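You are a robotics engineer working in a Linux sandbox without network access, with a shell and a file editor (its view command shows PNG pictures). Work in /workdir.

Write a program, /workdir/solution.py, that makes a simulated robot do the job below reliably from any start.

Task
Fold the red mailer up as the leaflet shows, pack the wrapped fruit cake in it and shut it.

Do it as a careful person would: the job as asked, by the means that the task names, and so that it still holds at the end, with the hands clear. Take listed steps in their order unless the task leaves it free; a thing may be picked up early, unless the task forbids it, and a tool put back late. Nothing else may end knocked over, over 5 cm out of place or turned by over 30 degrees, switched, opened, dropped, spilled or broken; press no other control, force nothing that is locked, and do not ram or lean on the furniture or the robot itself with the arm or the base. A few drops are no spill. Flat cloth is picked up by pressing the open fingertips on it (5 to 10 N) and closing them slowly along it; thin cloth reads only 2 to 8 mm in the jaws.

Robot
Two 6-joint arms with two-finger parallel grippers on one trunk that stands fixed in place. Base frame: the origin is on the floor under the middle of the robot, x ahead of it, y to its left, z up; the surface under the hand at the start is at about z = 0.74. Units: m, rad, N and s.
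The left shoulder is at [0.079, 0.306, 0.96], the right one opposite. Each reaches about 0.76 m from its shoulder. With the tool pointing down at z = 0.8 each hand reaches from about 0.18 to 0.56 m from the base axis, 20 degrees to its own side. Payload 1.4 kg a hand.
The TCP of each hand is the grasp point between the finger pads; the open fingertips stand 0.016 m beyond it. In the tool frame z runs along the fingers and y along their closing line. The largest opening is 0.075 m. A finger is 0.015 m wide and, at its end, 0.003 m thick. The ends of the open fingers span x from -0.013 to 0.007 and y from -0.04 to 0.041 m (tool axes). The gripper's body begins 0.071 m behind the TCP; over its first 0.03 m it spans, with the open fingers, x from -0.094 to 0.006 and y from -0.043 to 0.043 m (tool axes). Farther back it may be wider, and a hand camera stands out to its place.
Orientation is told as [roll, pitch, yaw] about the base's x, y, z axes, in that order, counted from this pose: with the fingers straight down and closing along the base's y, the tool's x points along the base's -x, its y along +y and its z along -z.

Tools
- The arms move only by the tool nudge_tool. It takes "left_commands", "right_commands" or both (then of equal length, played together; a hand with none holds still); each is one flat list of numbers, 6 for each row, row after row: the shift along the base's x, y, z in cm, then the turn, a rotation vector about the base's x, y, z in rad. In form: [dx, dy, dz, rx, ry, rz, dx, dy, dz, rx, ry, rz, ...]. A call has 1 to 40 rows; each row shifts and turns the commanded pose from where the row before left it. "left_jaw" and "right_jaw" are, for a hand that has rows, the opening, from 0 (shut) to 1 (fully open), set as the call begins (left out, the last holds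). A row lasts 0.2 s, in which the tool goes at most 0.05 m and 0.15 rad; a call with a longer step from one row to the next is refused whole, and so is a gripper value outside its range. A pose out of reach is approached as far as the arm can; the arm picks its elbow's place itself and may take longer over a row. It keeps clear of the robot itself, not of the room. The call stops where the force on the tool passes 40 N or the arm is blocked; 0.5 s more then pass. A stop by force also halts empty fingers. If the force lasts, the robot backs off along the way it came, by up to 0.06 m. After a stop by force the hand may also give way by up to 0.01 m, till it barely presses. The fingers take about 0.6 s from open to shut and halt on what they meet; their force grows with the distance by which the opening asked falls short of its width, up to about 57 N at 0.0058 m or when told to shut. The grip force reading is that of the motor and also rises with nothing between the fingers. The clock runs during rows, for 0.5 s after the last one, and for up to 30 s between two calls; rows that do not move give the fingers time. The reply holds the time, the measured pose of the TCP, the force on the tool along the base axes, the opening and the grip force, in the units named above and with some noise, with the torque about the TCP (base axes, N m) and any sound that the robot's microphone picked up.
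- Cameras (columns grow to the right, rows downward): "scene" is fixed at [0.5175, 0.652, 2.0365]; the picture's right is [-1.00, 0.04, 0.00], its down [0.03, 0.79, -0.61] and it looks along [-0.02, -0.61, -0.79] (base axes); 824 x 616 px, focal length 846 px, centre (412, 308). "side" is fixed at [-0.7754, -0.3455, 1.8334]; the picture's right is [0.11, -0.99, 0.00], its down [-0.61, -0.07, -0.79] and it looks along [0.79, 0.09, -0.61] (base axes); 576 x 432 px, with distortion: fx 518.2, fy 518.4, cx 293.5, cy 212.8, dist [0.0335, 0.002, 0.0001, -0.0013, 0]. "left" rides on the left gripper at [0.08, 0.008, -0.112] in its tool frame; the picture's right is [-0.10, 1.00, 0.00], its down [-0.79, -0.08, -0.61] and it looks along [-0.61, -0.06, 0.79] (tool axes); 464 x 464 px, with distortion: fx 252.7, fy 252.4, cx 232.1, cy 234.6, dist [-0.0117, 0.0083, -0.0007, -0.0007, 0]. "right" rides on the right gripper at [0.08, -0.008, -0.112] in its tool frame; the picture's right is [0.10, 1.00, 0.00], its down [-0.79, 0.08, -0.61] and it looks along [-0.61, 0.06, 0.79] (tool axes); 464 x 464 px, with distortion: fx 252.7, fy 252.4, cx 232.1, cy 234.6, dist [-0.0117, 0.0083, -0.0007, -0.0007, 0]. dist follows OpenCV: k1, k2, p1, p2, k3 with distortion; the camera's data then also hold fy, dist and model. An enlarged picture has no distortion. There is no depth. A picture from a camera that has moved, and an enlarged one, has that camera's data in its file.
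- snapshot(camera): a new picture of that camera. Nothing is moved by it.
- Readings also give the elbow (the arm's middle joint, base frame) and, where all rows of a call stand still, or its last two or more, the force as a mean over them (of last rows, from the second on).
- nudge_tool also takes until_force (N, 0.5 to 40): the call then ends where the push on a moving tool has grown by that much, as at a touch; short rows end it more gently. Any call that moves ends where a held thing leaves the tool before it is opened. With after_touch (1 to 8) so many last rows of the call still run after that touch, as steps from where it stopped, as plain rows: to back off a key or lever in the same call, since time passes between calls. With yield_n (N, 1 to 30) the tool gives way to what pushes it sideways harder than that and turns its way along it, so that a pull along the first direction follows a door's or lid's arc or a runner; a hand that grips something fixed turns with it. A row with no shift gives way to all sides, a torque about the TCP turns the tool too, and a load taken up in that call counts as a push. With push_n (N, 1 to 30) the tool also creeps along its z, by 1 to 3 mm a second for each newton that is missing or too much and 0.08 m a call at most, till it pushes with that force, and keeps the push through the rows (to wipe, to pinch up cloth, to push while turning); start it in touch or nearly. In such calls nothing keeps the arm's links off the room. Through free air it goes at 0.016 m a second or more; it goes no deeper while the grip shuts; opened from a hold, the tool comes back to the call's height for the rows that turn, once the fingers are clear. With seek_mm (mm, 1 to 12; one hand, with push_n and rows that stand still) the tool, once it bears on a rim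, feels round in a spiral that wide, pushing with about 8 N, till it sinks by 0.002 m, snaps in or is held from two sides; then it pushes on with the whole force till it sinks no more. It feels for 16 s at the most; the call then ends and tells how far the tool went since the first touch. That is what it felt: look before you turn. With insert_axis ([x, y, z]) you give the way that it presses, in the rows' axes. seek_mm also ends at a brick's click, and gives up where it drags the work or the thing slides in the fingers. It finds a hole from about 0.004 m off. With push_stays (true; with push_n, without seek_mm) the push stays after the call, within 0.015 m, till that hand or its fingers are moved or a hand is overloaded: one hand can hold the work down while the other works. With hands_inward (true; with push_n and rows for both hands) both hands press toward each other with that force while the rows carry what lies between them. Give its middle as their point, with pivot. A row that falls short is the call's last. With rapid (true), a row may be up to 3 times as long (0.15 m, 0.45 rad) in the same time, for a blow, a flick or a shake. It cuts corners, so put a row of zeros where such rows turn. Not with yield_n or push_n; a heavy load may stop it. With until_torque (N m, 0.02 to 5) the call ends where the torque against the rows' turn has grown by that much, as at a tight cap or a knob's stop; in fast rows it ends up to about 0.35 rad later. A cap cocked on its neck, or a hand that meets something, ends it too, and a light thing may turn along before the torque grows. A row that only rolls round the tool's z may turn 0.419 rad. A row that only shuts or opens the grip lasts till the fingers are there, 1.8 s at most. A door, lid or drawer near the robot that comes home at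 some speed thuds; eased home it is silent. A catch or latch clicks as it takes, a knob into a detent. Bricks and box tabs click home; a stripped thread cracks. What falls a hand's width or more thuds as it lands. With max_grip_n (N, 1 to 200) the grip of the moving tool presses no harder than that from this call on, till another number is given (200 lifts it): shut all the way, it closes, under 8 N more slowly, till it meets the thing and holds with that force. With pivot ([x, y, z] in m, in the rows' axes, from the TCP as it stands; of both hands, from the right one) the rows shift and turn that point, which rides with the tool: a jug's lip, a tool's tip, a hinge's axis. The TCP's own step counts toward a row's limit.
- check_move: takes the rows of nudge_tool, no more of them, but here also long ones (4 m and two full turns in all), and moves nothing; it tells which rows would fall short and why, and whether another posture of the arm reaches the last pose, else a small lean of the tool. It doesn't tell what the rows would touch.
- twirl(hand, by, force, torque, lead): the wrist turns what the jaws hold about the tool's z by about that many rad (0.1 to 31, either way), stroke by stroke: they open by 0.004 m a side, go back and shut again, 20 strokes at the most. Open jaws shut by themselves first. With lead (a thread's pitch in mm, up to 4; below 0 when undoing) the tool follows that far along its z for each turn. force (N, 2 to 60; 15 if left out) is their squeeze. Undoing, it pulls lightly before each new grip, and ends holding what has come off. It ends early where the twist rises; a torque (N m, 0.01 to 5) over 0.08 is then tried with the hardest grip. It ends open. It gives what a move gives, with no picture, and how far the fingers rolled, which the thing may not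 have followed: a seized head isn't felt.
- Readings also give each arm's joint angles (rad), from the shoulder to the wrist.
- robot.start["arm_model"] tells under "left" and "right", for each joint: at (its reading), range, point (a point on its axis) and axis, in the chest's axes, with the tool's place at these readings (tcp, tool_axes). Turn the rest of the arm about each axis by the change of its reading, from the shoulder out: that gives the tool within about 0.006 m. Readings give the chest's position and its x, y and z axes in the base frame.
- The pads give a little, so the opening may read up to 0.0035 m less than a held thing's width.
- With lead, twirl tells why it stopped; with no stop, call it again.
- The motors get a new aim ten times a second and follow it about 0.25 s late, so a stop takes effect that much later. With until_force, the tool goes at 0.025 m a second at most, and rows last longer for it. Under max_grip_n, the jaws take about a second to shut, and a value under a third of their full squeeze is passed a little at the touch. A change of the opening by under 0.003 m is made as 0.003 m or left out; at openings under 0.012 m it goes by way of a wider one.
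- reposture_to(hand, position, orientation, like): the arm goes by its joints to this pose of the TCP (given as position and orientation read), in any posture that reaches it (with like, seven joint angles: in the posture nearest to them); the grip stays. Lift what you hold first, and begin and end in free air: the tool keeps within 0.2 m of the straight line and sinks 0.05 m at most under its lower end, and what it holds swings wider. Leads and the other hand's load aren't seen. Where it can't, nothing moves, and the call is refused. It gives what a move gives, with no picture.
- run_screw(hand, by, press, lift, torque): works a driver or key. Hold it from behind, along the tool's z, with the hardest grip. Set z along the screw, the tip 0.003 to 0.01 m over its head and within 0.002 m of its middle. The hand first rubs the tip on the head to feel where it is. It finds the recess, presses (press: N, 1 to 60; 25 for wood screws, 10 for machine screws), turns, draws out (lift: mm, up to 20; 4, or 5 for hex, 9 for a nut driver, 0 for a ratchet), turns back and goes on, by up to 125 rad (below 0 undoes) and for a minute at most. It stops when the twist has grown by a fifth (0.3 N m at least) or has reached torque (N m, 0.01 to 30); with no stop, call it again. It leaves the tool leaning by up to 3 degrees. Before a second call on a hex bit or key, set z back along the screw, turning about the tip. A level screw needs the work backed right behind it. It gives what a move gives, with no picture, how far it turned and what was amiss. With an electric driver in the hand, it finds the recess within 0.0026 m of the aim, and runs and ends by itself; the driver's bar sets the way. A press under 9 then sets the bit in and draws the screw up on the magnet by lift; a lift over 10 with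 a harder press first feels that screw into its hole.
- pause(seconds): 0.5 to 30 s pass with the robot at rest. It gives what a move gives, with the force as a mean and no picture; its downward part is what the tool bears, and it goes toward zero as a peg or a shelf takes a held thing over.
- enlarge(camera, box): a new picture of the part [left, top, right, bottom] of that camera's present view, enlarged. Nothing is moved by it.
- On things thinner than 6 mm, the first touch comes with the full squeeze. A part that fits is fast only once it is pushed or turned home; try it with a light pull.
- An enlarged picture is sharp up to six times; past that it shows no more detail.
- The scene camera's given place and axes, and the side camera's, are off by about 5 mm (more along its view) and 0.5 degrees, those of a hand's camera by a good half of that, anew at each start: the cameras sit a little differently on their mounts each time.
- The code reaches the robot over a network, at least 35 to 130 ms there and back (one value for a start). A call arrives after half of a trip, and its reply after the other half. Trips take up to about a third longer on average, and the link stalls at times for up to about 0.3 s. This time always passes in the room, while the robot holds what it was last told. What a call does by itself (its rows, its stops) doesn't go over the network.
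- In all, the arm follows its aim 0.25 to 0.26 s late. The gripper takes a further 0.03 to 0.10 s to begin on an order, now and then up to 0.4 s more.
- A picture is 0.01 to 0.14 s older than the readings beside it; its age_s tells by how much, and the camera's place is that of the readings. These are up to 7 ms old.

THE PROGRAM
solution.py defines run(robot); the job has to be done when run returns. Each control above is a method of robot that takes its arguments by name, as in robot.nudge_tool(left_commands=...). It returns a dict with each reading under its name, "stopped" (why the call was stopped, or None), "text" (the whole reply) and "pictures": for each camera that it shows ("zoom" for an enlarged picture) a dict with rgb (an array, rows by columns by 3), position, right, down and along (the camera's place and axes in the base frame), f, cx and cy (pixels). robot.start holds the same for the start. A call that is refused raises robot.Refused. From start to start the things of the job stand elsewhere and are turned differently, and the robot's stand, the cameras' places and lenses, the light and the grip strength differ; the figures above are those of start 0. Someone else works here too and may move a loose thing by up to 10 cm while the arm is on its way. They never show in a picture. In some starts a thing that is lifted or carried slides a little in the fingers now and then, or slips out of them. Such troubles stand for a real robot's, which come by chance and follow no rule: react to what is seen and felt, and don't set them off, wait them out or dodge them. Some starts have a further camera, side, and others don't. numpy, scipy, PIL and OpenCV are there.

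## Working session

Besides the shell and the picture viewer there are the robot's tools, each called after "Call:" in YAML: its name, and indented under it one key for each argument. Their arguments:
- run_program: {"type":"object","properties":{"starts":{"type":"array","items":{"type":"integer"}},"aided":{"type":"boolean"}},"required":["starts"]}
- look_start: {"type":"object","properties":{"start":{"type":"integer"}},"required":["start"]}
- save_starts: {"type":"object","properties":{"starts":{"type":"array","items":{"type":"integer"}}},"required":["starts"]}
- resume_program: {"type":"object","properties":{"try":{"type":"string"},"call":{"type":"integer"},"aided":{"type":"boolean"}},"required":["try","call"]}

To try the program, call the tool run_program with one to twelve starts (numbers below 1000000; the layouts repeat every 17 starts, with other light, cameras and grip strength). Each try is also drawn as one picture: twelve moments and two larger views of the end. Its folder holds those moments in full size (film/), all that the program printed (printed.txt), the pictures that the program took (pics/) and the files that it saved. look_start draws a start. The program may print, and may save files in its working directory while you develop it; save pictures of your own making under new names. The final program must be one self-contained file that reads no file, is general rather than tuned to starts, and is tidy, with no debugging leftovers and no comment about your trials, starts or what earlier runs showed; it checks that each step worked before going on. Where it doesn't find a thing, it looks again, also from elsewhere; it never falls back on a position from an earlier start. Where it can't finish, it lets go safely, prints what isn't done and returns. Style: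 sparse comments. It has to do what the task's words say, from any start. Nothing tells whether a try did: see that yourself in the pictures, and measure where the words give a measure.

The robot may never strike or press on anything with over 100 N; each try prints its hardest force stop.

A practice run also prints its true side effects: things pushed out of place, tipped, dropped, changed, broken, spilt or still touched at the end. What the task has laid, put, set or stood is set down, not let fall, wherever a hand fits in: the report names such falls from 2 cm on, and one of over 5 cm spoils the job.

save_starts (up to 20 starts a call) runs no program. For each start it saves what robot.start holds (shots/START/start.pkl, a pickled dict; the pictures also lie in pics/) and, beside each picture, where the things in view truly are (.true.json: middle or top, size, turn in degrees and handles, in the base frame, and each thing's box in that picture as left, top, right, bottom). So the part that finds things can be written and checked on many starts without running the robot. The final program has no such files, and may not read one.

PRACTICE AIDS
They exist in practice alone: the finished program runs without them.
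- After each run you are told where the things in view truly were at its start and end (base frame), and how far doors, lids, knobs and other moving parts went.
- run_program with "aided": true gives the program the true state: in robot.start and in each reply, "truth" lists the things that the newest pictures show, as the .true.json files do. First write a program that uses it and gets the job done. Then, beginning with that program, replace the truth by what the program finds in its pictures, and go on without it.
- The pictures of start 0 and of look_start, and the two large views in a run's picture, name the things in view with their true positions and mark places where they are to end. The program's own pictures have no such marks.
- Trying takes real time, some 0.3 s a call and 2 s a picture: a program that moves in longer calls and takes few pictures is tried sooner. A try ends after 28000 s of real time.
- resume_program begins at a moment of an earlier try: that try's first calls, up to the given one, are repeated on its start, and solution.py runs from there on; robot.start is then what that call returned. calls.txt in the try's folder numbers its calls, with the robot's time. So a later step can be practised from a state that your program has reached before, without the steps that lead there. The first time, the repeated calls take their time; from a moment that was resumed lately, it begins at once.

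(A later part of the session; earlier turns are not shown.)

```bash
cd /workdir && cat p1.py p2.py p3.py
```

```text
def spaced(outline, step=7.0):
    corners = np.array(outline, float)
    return np.vstack([np.linspace(a, b, int(np.linalg.norm(b - a) / step) + 1, endpoint=False)
                      for a, b in zip(corners, np.roll(corners, -1, 0))])


def level(points, height):
    return np.c_[points, np.full(len(points), height)]


def clockwise(outline):
    return cv2.contourArea(np.float32(outline), True) < 0


def both_faces(outline):
    """Each face runs clockwise as seen from outside. The card's cut edges are left out: they are not red."""
    points = spaced(outline if clockwise(outline) else outline[::-1])
    return level(points, CARD), level(points[::-1], 0)


FACES = {name: both_faces(panel[3]) for name, panel in PANELS.items()}


def mailer_faces(angles):
    faces = []
    for name, layers in FACES.items():
        R, t = placement(name, angles)
        faces += [layer @ R.T + t for layer in layers]
    return faces


def cake_slice(height, inset):
    x, y, corner = 75 - inset, 27.5 - inset, 4
    return level(spaced(symmetric([(-x, y - corner), (corner - x, y), (x - corner, y), (x, y - corner)]), 4), height)


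CAKE = [cake_slice(*layer) for layer in ((1, 3), (5, 0), (12, 0), (19, 0), (26, 0), (33, 0), (37.5, 4))]


def laid(points, pose):
    """Points of a thing that lies on the table at (x, y, yaw), in the base frame."""
    return points @ turn(Z, pose[2]).T + (pose[0], pose[1], TABLE)


def sample(image, pixels):
    """Bilinear lookup; NaN outside the picture."""
    return ndimage.map_coordinates(image, [pixels[..., 1], pixels[..., 0]], order=1, cval=np.nan)


class View:
    """A hand camera's picture, sorted by colour at twice its size."""

    def __init__(self, picture, arm, opening):
        self.arm, self.joints = arm, arm.joints_of(picture)
        self.focal = 2 * np.array([picture['f'], picture.get('fy', picture['f'])])
        self.centre = 2 * np.array([picture['cx'], picture['cy']]) + SHIFT
        self.lens = picture.get('dist', [0] * 5)
        self.picture = picture['rgb']
        self.place()
        rgb = self.colours()
        r, g, b = cv2.split(rgb / (rgb.sum(2, keepdims=True) + 20))
        dark = (rgb.max(2) < 90) & (np.abs(r - b) < 0.09) & (r > b - 0.01) & (g < r + 0.02)
        self.hidden = self.gripper(opening) | (cv2.dilate(cv2.erode(dark.astype(np.uint8), None, iterations=3), None, iterations=6) > 0)
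        red, cake = r - 2 * g + b > 0.2, (g - b > 0.042) & (r - g < 1.1 * (g - b)) & (r - b < 0.26)
        self.masks = {'mailer': red, 'beside': ~red, 'cake': cake, 'green': cake & (g > r), 'cream': cake & (g < r)}
        self.fields = {}

    def colours(self):
        return cv2.resize(cv2.GaussianBlur(self.picture.astype(np.float32), (0, 0), 0.6), None, fx=2, fy=2)

    def place(self):
        self.position, self.axes = self.arm.camera(self.joints)

    def project(self, points):
        local = (points - self.position) @ self.axes
        x, y = np.moveaxis(np.clip(local[..., :2] / np.maximum(local[..., 2:], 5), -2, 2), -1, 0)
        k1, k2, p1, p2, _ = self.lens
        square = x * x + y * y
        gain = 1 + k1 * square + k2 * square ** 2 + 2 * (p1 * y + p2 * x)
        return np.stack([x * gain + p2 * square, y * gain + p1 * square], -1) * self.focal + self.centre

    def vote(self, colour, points):
        """1 for points that fall on a colour, -1 beside it, 0 out of sight."""
        votes = np.pad(np.where(self.hidden, 0, 2 * self.masks[colour].astype(np.int8) - 1), 1)
        pixels = np.clip(self.project(points) + 1.5, 0, len(votes) - 1).astype(int)
        return votes[pixels[..., 1], pixels[..., 0]]

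    def draw(self, outlines):
        mask = np.zeros(2 * np.array(self.picture.shape[:2]), np.uint8)
        for pixels in outlines:
            cv2.fillPoly(mask, [np.int32(pixels * 16)], 1, shift=4)
        return mask

    def gripper(self, opening):
        tip, R = self.arm.pose(self.joints)
        finger = np.array([(6, 0, 0), (6, 3, 0), (-6, 3, 0), (-6, 0, 0), (6, 0, -78), (6, 32, -78), (-50, 32, -61), (-95, 0, -63)])
        body = np.array([(x, y, z) for x in (-94, 10) for y in (-72, 72) for z in (-74, -141)])
        parts = [(finger + (0, opening / 2, 0)) * (1, s, 1) for s in SIDES] + [body]
        hulls = [cv2.convexHull(np.float32(self.project(tip + part @ R.T)))[:, 0] for part in parts]
        return cv2.dilate(self.draw(hulls), None, iterations=16) > 0

    def distance(self, thing):
        """Signed distance to the thing's edge in the picture, NaN where a gripper hides it."""
        if thing not in self.fields:
            inside = cv2.morphologyEx(self.masks[thing].astype(np.uint8), cv2.MORPH_CLOSE, np.ones((7, 7)))
            inside = ndimage.binary_fill_holes(cv2.morphologyEx(inside, cv2.MORPH_OPEN, np.ones((3, 3))))
            away = [cv2.distanceTransform(np.uint8(~part | self.hidden), cv2.DIST_L2, 5) for part in (inside, ~inside)]
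            field = np.clip(np.where(inside, 0.5 - away[1], away[0] - 0.5), -200, 200)
            self.fields = {thing: np.where(self.hidden, np.nan, cv2.GaussianBlur(field, (0, 0), 1))}
        return self.fields[thing]

    def contour(self, faces):
        """Which points lie on the common silhouette of the faces that are turned to the camera."""
        outlines = [self.project(face) for face in faces]
        shown = np.concatenate([[not clockwise(pixels)] * len(pixels) for pixels in outlines])
        filled = cv2.morphologyEx(self.draw(p for p in outlines if not clockwise(p)), cv2.MORPH_CLOSE, np.ones((7, 7)))
        return shown & (sample(cv2.erode(filled, None).astype(np.float32), np.vstack(outlines)) < 0.6)

    def mismatch(self, thing, faces):
        """Pixels where the picture and the faces clearly disagree, and pixels where both show the thing."""
        field, drawn = self.distance(thing), self.draw([self.project(face) for face in faces])
        near, core = cv2.dilate(drawn, None, iterations=40) > 0, cv2.erode(drawn, None, iterations=6) > 0
        extra = near & (cv2.dilate(drawn, None, iterations=6) == 0) & (field < -3)
        return extra.sum() + (core & (field > 5)).sum(), (core & (field < 0)).sum()


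def fit(views, thing, shape, guess, spread, scales=(24, 16, 10, 6, 4, 3, 2, 1.5, 1.5)):
    """Moves a shape's parameters until its silhouettes lie on the thing's edges; also tells how many points do."""
    x, spread = np.array(guess, float), np.array(spread, float)
    for scale in scales:
        faces = shape(x)
        rims = [view.contour(faces) for view in views]

        def errors(values):
            points = np.vstack(shape(values))
            return np.concatenate([sample(v.distance(thing), v.project(points[rim])) for v, rim in zip(views, rims)])

        for _ in range(2):
            error = errors(x)
            slopes = np.array([(errors(x + 0.02 * step) - error) / 0.02 for step in np.diag(spread)]).T
            seen = np.isfinite(slopes).all(1)
            error, slopes = error[seen], slopes[seen]
            weighted = slopes.T / (scale ** 2 + error ** 2) / 8
            x -= spread * np.linalg.solve(weighted @ slopes + np.eye(len(x)), weighted @ error + (x - guess) / spread)
    return x, int((np.abs(error) < 3).sum()), len(error)


BLANK = mailer_faces({})
AROUND_BLANK = symmetric([(-150, 60), (-150, 130), (-115, 190), (-85, 215), (-40, 265), (40, 265), (85, 215), (125, 185),
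                          (200, 175), (255, 130), (315, 100), (325, 30)])


def dots(faces):
    """Some points well inside the faces."""
    return np.vstack([0.7 * face[::8] + 0.3 * face.mean(0) for face in faces[::2]])


BLANK_PATTERN = [('mailer', dots(BLANK)), ('beside', level(spaced(AROUND_BLANK, 40), 0))]


def search(views, pattern, centre, reach, steps):
    """The pose around a centre at which the points of a pattern best fall on their colours, and its score."""
    xs, ys, yaws = (c + np.arange(-r, r + 1, s) for c, r, s in zip(centre, reach, steps))
    spots = level(np.stack(np.meshgrid(xs, ys), -1).reshape(-1, 2), TABLE)
    found = []
    for yaw in yaws:
        scores = np.min([sum(view.vote(colour, spots[:, None] + points @ turn(Z, yaw).T).mean(1) for view in views)
                         for colour, points in pattern], 0)
        found.append((scores.max(), (*spots[scores.argmax(), :2], yaw)))
    score, pose = max(found)
    return np.array(pose, float), score


def sight_blank(view, pose):
    """Where the camera truly stands in the frame of the flat card, or None."""
    def placed(x):
        return turn(Z, pose[2]) @ rot(np.radians(x[3:])), np.r_[pose[:2], TABLE] + x[:3]

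    def shape(x):
        R, t = placed(x)
        return [face @ R.T + t for face in BLANK]

    x, good, count = fit([view], 'mailer', shape, np.zeros(6), [25, 25, 15, 4, 4, 4])
    wrong, right = view.mismatch('mailer', shape(x))
    sight_blank.info = good, count, wrong, right
    if good < max(100, 0.7 * count) or wrong > 0.02 * right:
        return None
    R, t = placed(x)
    return (view.position - t) @ R, R.T @ view.axes


def fingertip_pixels(view):
    """Where the ends of the open fingers should show."""
    tip, R = view.arm.pose(view.joints)
    return view.project(tip + np.array([(5.5, s * 39, 0) for s in SIDES]) @ R.T)


def find_fingertips(views, half=44):
    """Where they do show: the topmost points that stay dark in all pictures."""
    bright = np.max([view.colours().max(2) for view in views], 0)
    tips = []
    for u, v in fingertip_pixels(views[0]).astype(int) - half:
        window = bright[v:v + 2 * half, u:u + 2 * half]
        labels = ndimage.label(window < np.percentile(window, [3, 50]).mean())[0]
        rows, columns = np.nonzero(labels == np.bincount(labels[-1], labels[-1] > 0).argmax())
        top = rows < rows.min() + 6
        tips.append((u + columns[top].mean(), v + rows[top].mean() - 3.5))
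    return np.array(tips)


def calibrate(arms, sightings, fingertips, poses):
    """Fits the arms' errors and the card's poses to the sightings and to the fingertips' pixels."""
    count = 2 * len(ARM_ERRORS)

    def errors(x, tolerance):
        for arm, values in zip(arms, x[:count].reshape(2, -1)):
            arm.correct(values)
        found = []
        for view, place, axes, index in sightings:
            pose, ray = x[count:].reshape(-1, 3)[index], axes @ (0, -0.39, 0.92)
            sight = -ray * place[2] / ray[2]
            view.place()
            R = view.axes @ axes.T
            found.append(np.r_[(view.position + R @ sight * (0.992 + view.arm.depth) - laid(place + sight, pose)) / 1.1,
                               np.degrees(rotvec(R @ turn(Z, -pose[2]))) / 0.25])
        for view, pixels in fingertips:
            view.place()
            found.append((fingertip_pixels(view) - pixels).ravel() / 1.2)
        return np.concatenate([x[:count]] + [e / (1 + e @ e / 30) ** tolerance for e in found])

    x = np.concatenate([arm.errors for arm in arms] + list(poses))
    for tolerance in (0.25, 0.5):
        x = least_squares(errors, x, ftol=1e-3, max_nfev=20, args=(tolerance,)).x
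    calibrate.left = errors(x, 0)[count:]
    return x[count:].reshape(-1, 3)


CELL = 4.0
CORNER = np.array([120, -700])
MAP = np.stack(np.meshgrid(np.arange(CORNER[0], 1000, CELL), np.arange(CORNER[1], 700, CELL), TABLE, indexing='ij'), -1)[:, :, 0]


def table_votes(views, pose):
    """For each cell of MAP, how many pictures show the table there and how many show something else."""
    yes, no = np.zeros((2, *MAP.shape[:2]))
    ring = laid(level(spaced(AROUND_BLANK), 0), pose)
    for view in views:
        rgb = view.colours()
        total = rgb.sum(2) + 20
        r, g, b = cv2.split(rgb / total[..., None])
        traits = [np.where(view.hidden, np.nan, trait) for trait in ((r - b) / 0.045, (2 * g - r - b) / 0.05, np.log(total) / 1.1)]
        usual = np.array([sample(trait, view.project(ring)) for trait in traits])
        if np.isfinite(usual[0]).sum() < 25:
            continue
        pixels = view.project(MAP)
        odd = np.max([np.abs(sample(trait, pixels) - mean) for trait, mean in zip(traits, np.nanpercentile(usual, 40, 1))], 0)
        yes += odd < 1
        no += odd > 1
    return yes, no


def placed(points, poses):
    """Points (x, y) of a thing at many poses at once."""
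    poses, points = np.atleast_2d(poses), np.array(points, float)
    spots = (poses[:, :1] + 1j * poses[:, 1:2]) + np.exp(1j * np.radians(poses[:, 2:])) * (points[:, 0] + 1j * points[:, 1])
    return np.stack([spots.real, spots.imag], -1)


def grid(*ranges):
    return np.stack(np.meshgrid(*[np.arange(*r, dtype=float) for r in ranges]), -1).reshape(-1, len(ranges))


def area(outlines):
    mask = np.zeros(MAP.shape[:2], np.uint8)
    for outline in outlines:
        cv2.fillPoly(mask, [np.int32((outline - CORNER)[:, ::-1] / CELL + 0.5)], 1)
    return mask > 0


def clearance(mask):
    """A function that tells how far points lie outside the masked cells."""
    field = (ndimage.distance_transform_edt(~mask) - ndimage.distance_transform_edt(mask)) * CELL
    return lambda points: ndimage.map_coordinates(field, np.moveaxis(points - CORNER, -1, 0) / CELL, order=1, mode='nearest')


def short(values, wanted):
    return np.maximum(wanted - values, 0)


OUTLINE = spaced(symmetric([(-124, 105), (-106, 161), (-63, 171), (-56, 238), (56, 238), (63, 171), (177, 150), (218, 150),
                            (244, 95), (299, 85)]), 50)
CAKE_OUTLINE = symmetric([(-75, 28), (0, 28), (75, 28)])
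ELBOW_ROOM = symmetric([(-150, 310), (-80, 365), (0, 385), (90, 385), (160, 350)])
LOW_HANDS = spaced(symmetric([(-150, 200), (-50, 325), (20, 325), (40, 265), (160, 280), (160, 200), (120, 140)]), 50)
TRAY = symmetric([(-65, 112), (70, 150)])
PLACES = grid((350, 435, 3), (-159, 110, 3), (-30, 31, 2))


class Room:
    """The table's near edge, the things that stand about, and the best places to work between them."""

    def __init__(self, yes, no, pose, cake):
        known = clearance(area([*placed(OUTLINE, pose), *placed(CAKE_OUTLINE, cake)]))(MAP[..., :2])
        table = ndimage.binary_opening((yes > 0.5 * no) & (known > 6), iterations=2)
        other = (yes <= 0.5 * no) & (no > 0) & (known > 14)
        self.find_edge(table & (MAP[..., 0] > 180), other)
        self.clear = clearance(ndimage.binary_opening(other & (self.depth(MAP[..., :2]) > 10), iterations=3))
        self.home = PLACES[self.work_cost(PLACES).argmin()]
        self.near = LEFT if self.home[1] > -30 else RIGHT
        self.costs = {'edge': self.edge_cost, 'flat': self.work_cost, 'work': self.work_cost}
        self.goals = {'edge': PLACES[self.edge_cost(PLACES).argmin()], 'flat': self.home, 'work': self.home}

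    def find_edge(self, table, other):
        """The line with most of the table's border on it and no table before it."""
        inside, border, found = MAP[table, :2], MAP[table & ndimage.binary_dilation(other), :2], []
        for angle in np.arange(-60, 60, 0.5):
            along = np.sort(inside @ heading(angle)[:2])
            depths = border @ heading(angle)[:2]
            for offset in np.arange(along[0], along[len(along) // 100], 2):
                near = np.abs(depths - offset) < 4
                found.append((near.sum() - np.searchsorted(along, offset - 6) / 3, angle, depths[near].mean() - 2 if near.any() else offset))
        _, self.angle, self.offset = max(found)
        self.edge = LEFT if self.angle < 0 else RIGHT

    def depth(self, points):
        """How far points lie inside the table's edge."""
        return points @ heading(self.angle)[:2] - self.offset

    def crowding(self, points, poses, wanted=25):
        return (short(self.clear(placed(points, poses)), wanted) ** 2).sum(1) / 150

    def edge_cost(self, poses):
        """A corner of the front wall has to jut over the table's edge."""
        corner = placed([(-124, self.edge * 78)], poses)[:, 0]
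        misses = ((self.depth(corner) + 29) / 5, (corner[:, 0] - 298) / 12, (poses[:, 2] - 0.6 * self.angle) / 5, poses[:, 1] / 150)
        return np.square(misses).sum(0) + self.crowding(OUTLINE, poses)

    def work_cost(self, poses):
        """The arms need room and an easy reach, and the table has to bear the floor."""
        x, y, yaw = poses.T
        jutting = short(self.depth(placed([(-61, self.edge * 108)], poses)[:, 0]), 0)
        misses = (x - 392) / 14, yaw / 4, short(-np.abs(y), -45) / 30, y / 100, jutting / 5
        return np.square(misses).sum(0) + self.crowding([*ELBOW_ROOM, (250, self.edge * 290), (300, 90), (300, -90)], poses)

    def suits(self, stage, pose):
        now, best = self.costs[stage](np.array([pose, self.goals[stage]]))
        return now < best + 5

    def route(self, start, goal):
        """Poses from start to goal that keep the card away from the things around."""
        shares = np.linspace(0, 1, int(np.abs((goal - start) * (1, 1, 3)).max() / 25) + 2)[:, None]
        routes = [(start + shares * (goal - start) + np.sin(np.pi * shares) * (*bow, 0), bow) for bow in grid(*[(-60, 61, 15)] * 2)]
        return min(routes, key=lambda way: self.crowding(OUTLINE, way[0]).mean() + way[1] @ way[1] / 1000)[0]

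    def needed(self, pose, stages):
        """Clearance from the ground that card and hands sweep on their way through these stages."""
        swept = []
        for stage, goal in stages.items():
            swept += [*placed({'work': LOW_HANDS, 'pack': TRAY}.get(stage, OUTLINE), self.route(pose, goal))]
            pose = goal
        return clearance(area(swept))

    def parking(self, cake, needed, later, shoulders):
        """The hand that is to pack the cake, and a pose for it out of the way that points at its shoulder."""
        spots, found = grid((440, 720, 8), (-450, 500, 8)), []
        for side, shoulder in shoulders.items():
            reach = (spots - shoulder[:2]) @ (1, 1j)
            poses = np.c_[spots, np.degrees(np.angle(reach))]
            now, then, edge = ((short(room(placed(CAKE_OUTLINE, poses)), 32) ** 2).sum(1) / 100 for room in (needed, later, self.depth))
            boom = ((placed([(-165, 0)], poses)[:, 0] - self.home[:2]) * (1, side) - (115, 190)).max(1)
            misses = short(-np.abs(reach), -600) / 22, short(boom, 0) / 12, short(side * (spots[:, 1] - self.home[1]), 60)
            cost = (now + np.minimum(then, 7) + edge + np.square(misses).sum(0) + np.linalg.norm(spots - cake[:2], axis=1) / 100
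                    + self.crowding(CAKE_OUTLINE + symmetric([(-150, 40), (0, 70)]), poses, 40)
                    + self.crowding([(20, side * 350), (150, side * 350)], self.home) + short(side * cake[1], -40) / 15)
            found.append((cost.min(), side, poses[cost.argmin()]))
        return min(found)[1:]
```

```bash
cd /workdir && cat f2.py p4.py
```

```text
def ready(side, wide=False):
    """A pose clear of the mailer at every stage, from which the camera sees it."""
    if wide:
        return at(side, 25, 215, 275), hand(side, 90, 40, 112)
    return at(side, 25, 178, 275), hand(side, 90, 26, 120)


def before(side):
    """A pose from which the camera sees the mailer from the robot's side."""
    return at(side, -60, 150, 200), hand(side, 165, 14, 150)


def behind(side):
    """A pose from which the camera sees the front ears against the table."""
    return at(side, 115, 195, 275), hand(side, 62, 32, 125)


def stand_aside(rig, side):
    point, R = at(side, 370, 380, TABLE + 310), hand(side, 180, 25, 180)
    rig.go(side, ((point - rig.origin) @ rig.axes, rig.axes.T @ R))


BOOM, SHELF = np.array([100, 0, -127]), 205
DRAG_SPOTS = symmetric([(0, 75), (0, 140), (0, 208), (93, 70), (93, 133), (184, 0.1), (184, 70), (195, 120)])


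def drag_hold(rig, side, track):
    """Tool axes with which a fingertip can follow a track, or None. It trails, since tip first it would dig in."""
    way = unit(track[-1] - track[0] + 0.01 * X)
    for lean in (0, 14, 28, 38):
        R = turn(np.cross(Z, way), 12) @ hand(side, 150, lean, 150)
        if R[:, 2] @ way < 0.08 and (track + R @ BOOM)[:, 0].min() > SHELF and rig.reaches(side, *((point, R) for point in track)):
            return R
    return None


def drag(rig, room, route):
    """Slides the flat card along as much of a route as two fingertips far apart can follow."""
    rig.set_frame(BASE)
    for count in range(len(route), 1, -1):
        tracks = [level(track, CARD) for track in placed(DRAG_SPOTS, route[:count]).swapaxes(0, 1)
                  if room.depth(track).min() > 25 and room.clear(track).min() > 95 and track[:, 0].min() > 305]
        left, right = ([(track, R) for track in tracks if (R := drag_hold(rig, s, track)) is not None] for s in SIDES)
        pairs = [(a, b) for a in left for b in right if (a[0] - b[0])[:, 1].min() > 170]
        if pairs:
            break
    else:
        raise Trouble('the fingers find no hold on the flat mailer')
    holds = dict(zip(SIDES, max(pairs, key=lambda pair: np.linalg.norm(pair[0][0][0] - pair[1][0][0]))))
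    rig.move({s: [(track[0] + 170 * Z, R), (track[0] + 50 * Z, R)] for s, (track, R) in holds.items()}, jaws=0)
    for s, (track, R) in holds.items():
        press(rig, s, track[0], R, 12)
    rig.move({s: [(np.r_[point[:2], rig.aim[s][0][2]], R, 5.5 * unit(way) - 12 * Z) for point, way in zip(track[1:], np.diff(track, axis=0))]
              for s, (track, R) in holds.items()}, step=15, hold=2, tag='dragged')
    rig.move({s: [(point, R, -8 * Z), (point + 8 * Z, R), (point + 170 * Z, R)] for s, (point, R, _) in rig.aim.items()})
    return route[count - 1]


def moved(point, R, pose, start):
    """A hand's pose in the frame of a thing at its start, once it has gone with the thing to another pose."""
    spin = turn(Z, pose[2] - start[2])
    return np.r_[(pose - start)[:2], 0] @ turn(Z, start[2]) + spin @ point, spin @ R


def carry(rig, route):
    """Slides the mailer along a route by its standing front wall."""
    side = LEFT if route[:, 1].mean() > -10 else RIGHT
    grip, R = take_front(rig, side, 40, 10)
    rig.go(side, *[moved(grip, R, pose, route[0]) for pose in route[1:]], step=15, hold=2, tag='carried')
    let_go(rig, side)
    return route[-1]


CAKE_GRASPS = [(turn(Z, end) @ (along, 0, 20), turn(Z, end) @ turn(X, tilt) @ hand(LEFT, 0, lean, 0))
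               for along, tilt, lean in ((0, 0, 26), (0, 0, 36), (0, 0, 44), (0, 10, 36), (0, -10, 36), (22, 0, 44), (22, 10, 44),
                                         (22, -10, 44), (48, 0, 44)) for end in (0, 180)]
CAKE_WEIGHT = 3.5 * Z


def over(grasp, height):
    point, R = grasp
    return point + height * (Z - R[:, 2] * (0.5, 0.5, 0)), R


def grasps(sides, poses):
    """Ways to the cake, in its frame: a hand, and a path that begins where the camera has a last look."""
    return [(side, [over(pose, 45), pose]) for side in sides for pose in poses]


def rakes(rig):
    """Ways for a fingertip to draw a crosswise cake nearer: by its far edge, or at the last by an end."""
    for along, lean in ((40, 45), (45, 50), (55, 55), (None, 46)):
        for side in sorted(SIDES, key=lambda s: np.linalg.norm(rig.arms[s].points[0] - rig.origin)):
            shoulder = (rig.arms[side].points[0] - rig.origin) @ rig.axes * (1, 1, 0)
            signs = np.r_[np.sign(shoulder[:2]), 1]
            toward = unit(shoulder - signs * (50, 0, 0))
            azimuth = np.degrees(np.arctan2(toward[1], toward[0]))
            if along:
                start = signs * (along, -27.5, 30) - 18 * np.tan(np.radians(lean)) * toward
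                points = [start + 24 * Z + 10 * toward, start, start + signs * (0, 80, 0)]
            else:
                points = signs * [(100, 8, 54), (98, 4, 18), (78, 4, 18), (58, 26, 18), (30, 50, 18), (42, 66, 22)]
            looking = 70 * toward + 80 * Z, hand(LEFT, azimuth, 38, azimuth)
            yield side, [looking, *((point, hand(LEFT, azimuth, lean, azimuth)) for point in points)]


def rake_cake(rig, side, path):
    rig.go(side, over(path[0], 20), jaws=0)
    rig.go(side, *path, step=8, hold=1, tag='raked')
    rig.go(side, (path[-1][0] + 15 * Z, None), over(path[-1], 110))


def grip_cake(rig, side, grasp):
    rig.go(side, grasp, step=15, hold=1)
    rig.grip(side, 0, 5, hold=8)
    if not 30 < rig.opening(side) < 66:
        raise Trouble('the cake is not in the fingers')


def leave_cake(rig, side, opening=JAWS):
    rig.grip(side, opening, hold=3)
    rig.go(side, over(rig.aim[side][:2], 90), tag='left cake')


def shift_cake(rig, side, grasp, cake, goal):
    """Carries the gripped cake just over the table toward a goal, or as near to it as the arm can."""
    change, pulls = goal - cake, np.outer(range(0, 101, 10), np.r_[unit(rig.arms[side].points[0, :2] - goal[:2]), 0])

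    def within_reach(pose):
        return next((near for near in pose + pulls if rig.reaches(side, over(moved(*grasp, near, cake), 12))), None)

    ways = []
    for angle in (change[2] + 90) % 180 - 90 + np.array([0, 180, -180]):
        poses = (within_reach(cake + share * np.r_[change[:2], angle]) for share in np.linspace(0, 1, 13)[1:])
        ways.append([cake, *takewhile(lambda pose: pose is not None, poses)])
    way = max(ways, key=lambda poses: len(poses) - np.linalg.norm((poses[-1] - goal)[:2]) / 50)
    path = [moved(*grasp, pose, cake) for pose in way]
    rig.go(side, *[(point + 12 * Z, R, CAKE_WEIGHT) for point, R in path], step=15, carrying=True, tag='shifted')
    rig.go(side, path[-1], step=5, hold=1, carrying=True)
    leave_cake(rig, side)
    return way[-1]


def lay_cake(rig, side):
    """Carries the gripped cake round the lid, over the side wall and down on the mailer's floor."""
    grip, R, _ = rig.aim[side]
    down = turn(Y, -11) @ hand(side, 90, np.degrees(np.arccos(-R[2, 2])))
    spot, out = np.array([5, 0, CARD + 25.5]), max(side * grip[1], 250)
    way = [(grip + 15 * Z, R), (at(side, max(grip[0] - 60, 100), out, 35), R), (at(side, 40, 245, 35), R), (at(side, -15, 205, 112), down),
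           (spot + (-14, 0, 84), down)]
    rig.go(side, *[(*pose, CAKE_WEIGHT) for pose in way], step=22, hold=1, carrying=True, tag='over')
    rig.go(side, (spot + (-3, 0, 20), down, CAKE_WEIGHT), step=15, carrying=True, tag='in')
    rig.go(side, (spot, down), step=6, hold=1, carrying=True, tag='down')
    rig.grip(side, 64, hold=3)
    rig.go(side, (spot + (-16, 0, 110), down), tag='out')


def cake_dots(xs):
    return np.array([(x, y, 37) for x in xs for y in (-16, -5, 5, 16)], float)


CAKE_PATTERN = [('cream', cake_dots((-60, -45))), ('green', cake_dots((-13, 13))), ('cream', cake_dots((45, 60)))]
ROCKED = {'floor': 30, 'back': 30}


def aligned(pose, other):
    """The cake's pose with its ends named as in another."""
    return np.r_[pose[:2], other[2] + (pose[2] - other[2] + 90) % 180 - 90]


def find_cake(views, centre, reach):
    """The pose of the cake on the table within reach of a centre, or None; near views count most."""
    def shape(x):
        return [laid(face, x) for face in CAKE]

    found = []
    for view in views:
        guess, score = search([view], CAKE_PATTERN, centre, (*reach, 90), (11, 11, 15))
        if score > 0.5:
            pose, good, count = fit([view], 'cake', shape, guess, (15, 15, 10))
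            wrong, right = view.mismatch('cake', shape(pose))
            if good > 30 and (good > 0.6 * count or wrong < 0.07 * right):
                found.append((right, pose))
    if not found:
        return None
    best = max(found, key=lambda one: one[0])[1]
    weights, poses = zip(*((weight, aligned(pose, best)) for weight, pose in found if np.linalg.norm((pose - best)[:2]) < 40))
    return np.average(poses, 0, weights)


def fit_mailer(views, pose, angles, loose):
    """The mailer's pose and folds nearest to a guess, after the share of its pixels that they do not explain."""
    def shape(x):
        return [laid(face, x) for face in mailer_faces(dict(zip(PANELS, x[3:])))]

    spread = [10, 10, 5, *(20 if name in loose else 0.01 if name == 'floor' else 3 for name in PANELS)]
    x = fit(views, 'mailer', shape, [*pose, *(angles[name] for name in PANELS)], spread)[0]
    wrong, right = np.sum([view.mismatch('mailer', shape(x)) for view in views], 0)
    return wrong / (wrong + right + 1), x[:3], dict(zip(PANELS, x[3:]))


def find_mailer(views, pose, angles, outcome, reach=130):
    """Fits the folds that a step should have left, unless those before it fit clearly better; searches if neither does."""
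    def fitted(start):
        found = fit_mailer(views, start, {**angles, **outcome}, outcome)
        for possible, changes in ((outcome, {}), (angles['back'] < 50 < angles['front'], ROCKED)):
            if possible and found[0] > 0.001:
                rival = fit_mailer(views, start, {**angles, **changes}, [*outcome, *changes])
                found = rival if rival[0] < 0.9 * found[0] - 0.001 else found
        return found

    angles = {**angles, 'floor': 0}
    found = fitted(pose)
    if found[0] > 0.03:
        pattern = [('mailer', dots(mailer_faces({**angles, **outcome})))]
        found = min(found, fitted(search(views, pattern, pose, (reach, reach, 40), (13, 13, 8))[0]), key=lambda one: one[0])
    return found


OVERVIEW = [{LEFT: ((390, 300, 320), (195, 30, 195)), RIGHT: ((360, -170, 320), (180, 22, 180))},
            {LEFT: ((360, 130, 320), (180, 22, 180)), RIGHT: ((410, -220, 320), (170, 38, 170))}]
AROUND = {LEFT: [(199, 25, 149), (111, 35, 111), (89, 35, 159), (67, 35, 137)],
          RIGHT: [(177, 22, 177), (199, 35, 129), (243, 35, 173), (89, 35, 159)]}
CLOSE = [((0, 190, 150), (170, 8, 90)), ((-10, 70, 120), (180, 24, 180)), ((-30, 30, 150), (90, 0, 90)), ((-20, 90, 130), (90, 28, 100)),
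         ((-20, 20, 170), (235, 14, 130)), ((50, 110, 150), (215, 42, 115)), ((110, 90, 130), (150, 35, 125))]


class Eyes:
    """Takes the hand cameras' pictures, and calibrates the arms on the flat card."""

    def __init__(self, robot, rig):
        self.robot, self.rig = robot, rig
        self.views, self.sightings, self.fingertips, self.poses = [], [], [], []

    def view(self, side):
        picture = self.robot.snapshot(camera=NAME[side])['pictures'][NAME[side]]
        return View(picture, self.rig.arms[side], self.rig.opening(side))

    def views_from(self, poses):
        self.rig.move({side: [pose] for side, pose in poses.items()}, hold=2)
        return [self.view(side) for side in poses]

    def sight(self, views):
        """Calibrates anew with these pictures of the flat card, and tells how many showed it well."""
        pose, before = self.poses[-1], len(self.sightings)
        for view in views:
            found = sight_blank(view, pose) or sight_blank(view, search([view], BLANK_PATTERN, pose, (150, 150, 16), (15, 15, 4))[0])
            self.sightings += [(view, *found, len(self.poses) - 1)] if found else []
        self.poses = list(calibrate(list(self.rig.arms.values()), self.sightings, self.fingertips, self.poses))
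        for view in self.views:
            view.place()
        self.rig.aim_here()
        return len(self.sightings) - before

    def facing(self, side, target, R, height=295):
        """A pose over the free middle of the table from which the camera has the target in its open field."""
        eye, sight = R @ self.rig.arms[side].eye, R @ (-0.24, 0, 0.97)
        x, y, _ = np.r_[target[:2], 0] + sight * (height + eye[2]) / sight[2] - eye
        return at(side, np.clip(x, 300, 450), np.clip(side * y, -110, 260), height), R

    def circle(self, target):
        """Pictures of a spot on the table from all around."""
        rig, views = self.rig, []
        rig.set_frame(BASE)
        for side in SIDES[::-1]:
            stand_aside(rig, -side)
            for axes in AROUND[side]:
                pose = self.facing(side, target, hand(side, *axes))
                views += self.views_from({side: pose}) if rig.reaches(side, pose) else []
        return views

    def overview(self):
        self.rig.set_frame(BASE)
        return [view for poses in OVERVIEW for view in self.views_from({s: (point, hand(s, *axes)) for s, (point, axes) in poses.items()})]

    def spot_blank(self, views):
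        guesses = [(*search([view], BLANK_PATTERN, (450, 0, 0), (250, 400, 180), (25, 25, 8)), view) for view in views]
        return next(([pose] for pose, _, view in sorted(guesses, key=lambda guess: -guess[1]) if sight_blank(view, pose)), [])

    def survey(self):
        """Looks over the table and finds the flat card."""
        rig = self.rig
        self.views = [View(self.robot.start['pictures'][NAME[s]], rig.arms[s], rig.opening(s)) for s in SIDES]
        rig.move({s: [((max(rig.aim[s][0][0], 345), rig.aim[s][0][1], 315), hand(s, 180, 24, 180))] for s in SIDES}, jaws=JAWS)
        self.views += self.overview()
        self.poses = self.spot_blank(self.views) or self.spot_blank(self.circle((400, -100)))
        if not self.poses:
            raise Trouble('the flat mailer was not found')
        self.sight(self.views)
        self.views += self.circle(laid(50 * X, self.poses[0]))
        for arm in rig.arms.values():
            own = [view for view in self.views if view.arm is arm]
            self.fingertips.append((own[0], find_fingertips(own)))
        self.sight([view for view in self.views if all(view is not old[0] for old in self.sightings)])

    def study(self, pose, home):
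        """Calibrates on the flat card in the postures that the work will need."""
        rig = self.rig
        rig.set_frame(home)
        views = self.views_from({s: ready(s) for s in SIDES})
        for side in SIDES:
            rig.go(-side, ready(-side, True))
            for point, axes in CLOSE:
                views += self.views_from({side: (at(side, *point), hand(side, *axes))})
            rig.go(side, ready(side, True))
        self.poses.append(pose)
        if self.sight(views) < len(views) / 2:
            raise Trouble('the flat mailer was not seen well enough')
```

```bash
cd /workdir && ls runs | tail -8; for s in 0 4; do echo "== $s"; awk '/> roll_side/,/^look/' runs/078_start${s}_*/log.txt 2>/dev/null | cut -c1-220 || true; done; ls runs/078_start0*
```

```text
077_start8
077_start9
078_start0
078_start11
078_start12
078_start13
078_start4
078_start7
== 0
== 4
calls.txt
film
film.png
log.pkl
log.txt
pics
printed.txt
solution.py
```

```bash
cd /workdir && for s in 0 4; do echo "== $s"; awk '/> roll_side/,/^look/' runs/078_start${s}/log.txt | cut -c1-200; done
```

```text
== 0
> roll_side 1 #376 t696
   upright r[-63 -66 23] e[-1 -4 -2] F[-2 2 14] w2.2 fr=90
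   behind l[165 56 178] e[-2 1 0] F[-3 1 -1] w0.0
   squared l[55 57 198] e[4 2 0] F[2 0 0] w0.0 ba=92 Lbe=88 li=5 fl=2
   off l[-1 231 188] e[-1 1 -2] F[2 1 1] w0.0 ba=88 Lbe=86 li=2
   outside l[-9 260 22] e[-1 1 0] F[0 1 1] w47.7 Lo=31
   roll l[-7 97 52] e[1 4 1] F[0 0 4] w47.7 Lo=87 Lr=92 Lbe=89 Li=27
   close l[-5 86 38] e[3 -3 3] F[0 0 3] w43.8 Lo=89 Lr=98 Li=31
   close l[-5 90 24] e[3 -2 2] F[0 0 4] w36.8 Li=47
   close l[-4 94 20] e[4 -2 3] F[0 -1 2] w29.1 Li=58
   eased r[-63 -63 25] e[-1 -1 0] F[0 0 2] w2.2
   squeeze l[-5 103 21] e[3 -1 2] F[0 -1 4] w8.6 Lr=71 Li=110
      grip 56  89.9 70.6 109.5 tab [32.0 102.0 2.8]
   open l[-7 104 21] e[1 -1 1] F[0 -1 0] w14.4
      grip 0  89.9 69.3 109.4 tab [32.0 100.5 3.0]
   again l[-8 104 20] e[0 -1 0] F[-1 0 0] w9.0 ba=87
      grip 27  90.0 70.3 109.8 tab [32.0 102.0 2.9]
   slide l[-8 105 17] e[0 0 6] F[-4 1 23] w9.0
      grip 28  89.9 71.9 108.3 tab [32.0 102.1 2.7]
   open l[-9 106 18] e[-1 1 -2] F[0 0 -1] w13.8 box[0 0 1]/0 Lr=78 Li=101
      grip 0  89.7 77.8 101.4 tab [32.0 100.8 2.1]
   again l[-9 106 19] e[-1 1 -1] F[1 -1 0] w9.3
      grip 10  89.7 78.4 101.9 tab [32.0 102.0 2.0]
   slide l[-9 105 14] e[-1 0 3] F[-3 1 16] w9.0 Lr=81 Li=100 <heard: click, click>
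      grip 31  89.7 80.6 99.8 tab [32.0 102.0 1.7]
   up l[-9 106 83] e[-1 1 -2] F[-1 0 0] w25.9
   touch l[-9 104 67] e[-1 1 2] F[-1 1 5] w0.0
   press l[-12 106 62] e[-4 3 -4] F[-2 2 26] w0.0 Lo=90 Lr=86 Li=94
   pressed l[-45 151 169] e[0 1 -1] F[1 -1 -1] w0.0
   let go r[-62 -99 90] e[-1 -2 -2] F[0 1 -2] w28.2
look #419 bad 0.000 [401 -59 2] err [1.8 0.8 -0.5] fr=90(90) ba=88(88) Lfe=90(90) Lbe=90(90) Lo=92(90) Lr=81(86) Li=98(93)
> roll_side -1 #419 t768
   upright l[-61 65 24] e[0 3 -2] F[-2 1 12] w2.2 box[1 -2 0]/0
   behind r[153 -55 184] e[0 0 -1] F[1 0 0] w0.0
   squared r[53 -57 199] e[2 -2 0] F[1 0 0] w0.0 box[1 -2 0]/2 fr=91 ba=91 li=8
   off r[2 -231 190] e[2 -1 0] F[2 -1 -1] w0.0 li=2
   outside r[-7 -258 22] e[1 1 0] F[-1 -1 0] w48.0
   roll r[-8 -99 51] e[0 -6 0] F[-1 0 5] w48.3 box[1 -2 0]/0 Ro=90 Rr=98 Ri=17
   close r[-6 -90 38] e[2 -2 3] F[0 1 4] w44.2 Ri=30
   close r[-4 -93 25] e[4 -1 3] F[1 0 2] w35.2 Ri=49
   close r[-4 -96 19] e[4 0 2] F[1 1 2] w30.1 Ri=57
   eased l[-62 63 26] e[0 1 0] F[2 -2 2] w2.2 fr=90 Rfe=92 Ri=59
   squeeze r[-5 -105 21] e[3 -1 2] F[0 -1 1] w8.3 Rfe=90 Rr=70 Ri=110
      grip 57  90.0 69.9 110.2 tab [32.0 -102.0 2.9]
   open r[-9 -107 19] e[-1 -2 -1] F[1 0 0] w14.4
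      grip 0  89.9 69.5 109.2 tab [32.0 -100.5 3.0]
   again r[-9 -106 19] e[-1 -1 -1] F[0 0 0] w8.6
      grip 27  90.1 70.4 109.7 tab [32.0 -102.0 2.8]
   slide r[-9 -107 16] e[-1 -2 5] F[-7 -1 27] w9.0 Rr=78 Ri=102
      grip 27  90.2 78.1 102.3 tab [32.0 -102.1 2.0]
   open r[-9 -106 19] e[-1 -1 -1] F[1 0 -1] w13.8 Ri=100
      grip 0  89.7 79.2 100.1 tab [32.0 -100.8 1.9]
   again r[-9 -107 19] e[-1 -2 -1] F[0 0 0] w8.6 Rr=80
      grip 36  90.1 79.7 100.7 tab [32.0 -102.1 1.8]
   slide r[-10 -108 16] e[-2 -3 5] F[-7 -2 29] w8.6 <heard: click, click>
      grip 35  90.3 79.9 100.5 tab [32.0 -102.0 1.7]
   up r[-8 -106 85] e[0 -1 0] F[-1 0 -1] w25.6
   touch r[-8 -105 67] e[0 -2 2] F[-2 -1 8] w0.0
   press r[-10 -105 64] e[-2 -2 -2] F[-4 -1 24] w0.0 Rr=94 Ri=86
   pressed r[-44 -151 169] e[1 -1 -1] F[1 1 0] w0.0
   let go l[-62 99 90] e[0 1 -1] F[0 0 -2] w28.2
look #462 bad 0.001 [404 -59 2] err [1.9 1.2 -0.5] fr=90(90) ba=91(91) Rfe=89(90) Rbe=90(90) Ro=90(90) Rr=81(93) Ri=98(86)
== 4
> roll_side 1 #426 t813
   upright r[-63 -64 25] e[-1 -2 0] F[-1 0 13] w2.2 fr=90
   behind l[177 56 175] e[1 1 2] F[-2 1 0] w0.0
   squared l[54 55 198] e[3 0 -1] F[0 1 0] w0.0 ba=92 fr=92 li=6
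   off l[3 231 188] e[3 1 -2] F[1 0 -1] w0.0 ba=89 fr=90 li=2
   outside l[-7 260 22] e[1 2 0] F[-1 1 0] w47.5 Lo=31
   roll l[-4 96 50] e[4 3 -1] F[1 0 4] w47.5 Lbe=89 Lo=88 Lr=98 Li=20
   close l[-5 87 37] e[3 -1 2] F[0 0 4] w43.6 Li=32
   close l[-5 90 25] e[3 -2 3] F[1 0 3] w37.1 Li=47
   close l[-4 95 20] e[4 -1 3] F[0 0 3] w27.4 Li=61
   eased r[-62 -62 27] e[-1 0 1] F[1 -1 -1] w2.2
   squeeze l[-5 102 21] e[3 -2 2] F[2 -2 5] w8.6 Lo=90 Lr=71 Li=109
      grip 51  89.9 70.8 109.3 tab [32.0 102.0 2.8]
   open l[-6 105 20] e[2 0 0] F[1 -1 0] w14.8 Lr=79 Li=100
      grip 0  89.7 79.4 99.9 tab [32.0 100.8 1.9]
    <heard: click, click>
   again l[-7 104 19] e[1 -1 -1] F[0 0 0] w8.6 <heard: click, click>
      grip 30  89.7 80.6 99.8 tab [32.0 102.0 1.7]
   slide l[-7 105 16] e[1 0 5] F[-5 2 21] w8.6
      grip 30  90.0 80.7 99.7 tab [32.0 102.0 1.7]
   up l[-8 106 84] e[0 1 -1] F[0 0 -2] w25.9
   touch l[-7 105 67] e[1 2 2] F[-1 -1 7] w0.0
   press l[-9 106 62] e[-1 3 -4] F[0 1 24] w0.0 Lr=89 Li=90
   pressed l[-41 151 170] e[4 1 0] F[2 -2 0] w0.0
   let go r[-62 -97 92] e[-1 0 0] F[0 1 0] w28.1
look #466 bad 0.000 [423 -106 4] err [2.2 0.8 -0.3] fr=91(90) ba=89(88) Lfe=90(90) Lbe=90(90) Lo=93(90) Lr=78(89) Li=98(90) Rfe=98(93) Ro=28(34) Rr=5(0) Ri=6(0)
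> roll_side -1 #466 t883
   upright l[-59 64 23] e[3 2 -3] F[-1 2 9] w2.2 box[2 -1 0]/1
   behind r[152 -54 183] e[-2 1 -1] F[2 0 0] w0.0
   squared r[53 -56 198] e[2 -1 -1] F[1 0 0] w0.0 ba=91 li=8 fl=2
   off r[-1 -231 189] e[-1 -1 -1] F[2 -1 2] w0.0 li=2
   outside r[-8 -258 22] e[0 0 0] F[0 0 1] w47.9
   roll r[-9 -98 50] e[-1 -5 -1] F[0 -1 4] w47.9 Ro=90 Rr=99 Ri=18
   close r[-6 -89 37] e[2 -1 2] F[0 -2 3] w43.9 Ri=30
   close r[-5 -93 25] e[3 -1 3] F[1 0 1] w36.4 Ri=48 Rfe=92
   close r[-4 -97 20] e[4 -1 3] F[-1 -1 4] w28.4 Ri=58
   eased l[-59 63 26] e[2 1 0] F[-2 2 -2] w2.2
   squeeze r[-4 -104 21] e[4 0 2] F[0 -2 5] w8.6 box[2 1 0]/0 Rbe=90 Rr=69 Ri=111 Rfe=90
      grip 31  90.0 69.1 110.9 tab [32.0 -101.9 3.0]
   open r[-7 -105 20] e[1 0 0] F[0 0 0] w13.7 Ri=107
      grip 0  89.7 69.7 107.2 tab [32.0 -98.5 3.1]
   again r[-6 -105 20] e[2 0 0] F[-1 0 1] w9.0 Ri=110
      grip 9  90.0 69.9 110.1 tab [32.0 -101.9 2.9]
   slide r[-7 -105 13] e[1 0 2] F[-3 0 14] w9.4 Rr=80 Ri=100 <heard: click, click>
      grip 9  90.0 80.3 100.1 tab [32.0 -102.0 1.7]
   up r[-9 -105 85] e[-1 0 0] F[1 0 -1] w26.3
   touch r[-9 -103 68] e[-1 0 3] F[-1 0 5] w0.0
   press r[-13 -103 62] e[-5 0 -4] F[-2 -1 25] w0.0 Rr=94 Ri=86
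   pressed r[-46 -150 169] e[-1 0 -1] F[0 0 -1] w0.0
   let go l[-58 98 89] e[3 0 -2] F[1 -1 0] w28.1
look #506 bad 0.000 [428 -104 4] err [2.9 1.0 -0.1] fr=91(90) ba=91(91) Lr=78(89) Li=98(90) Rfe=90(90) Rbe=90(90) Ro=91(90) Rr=83(93) Ri=98(86)
```

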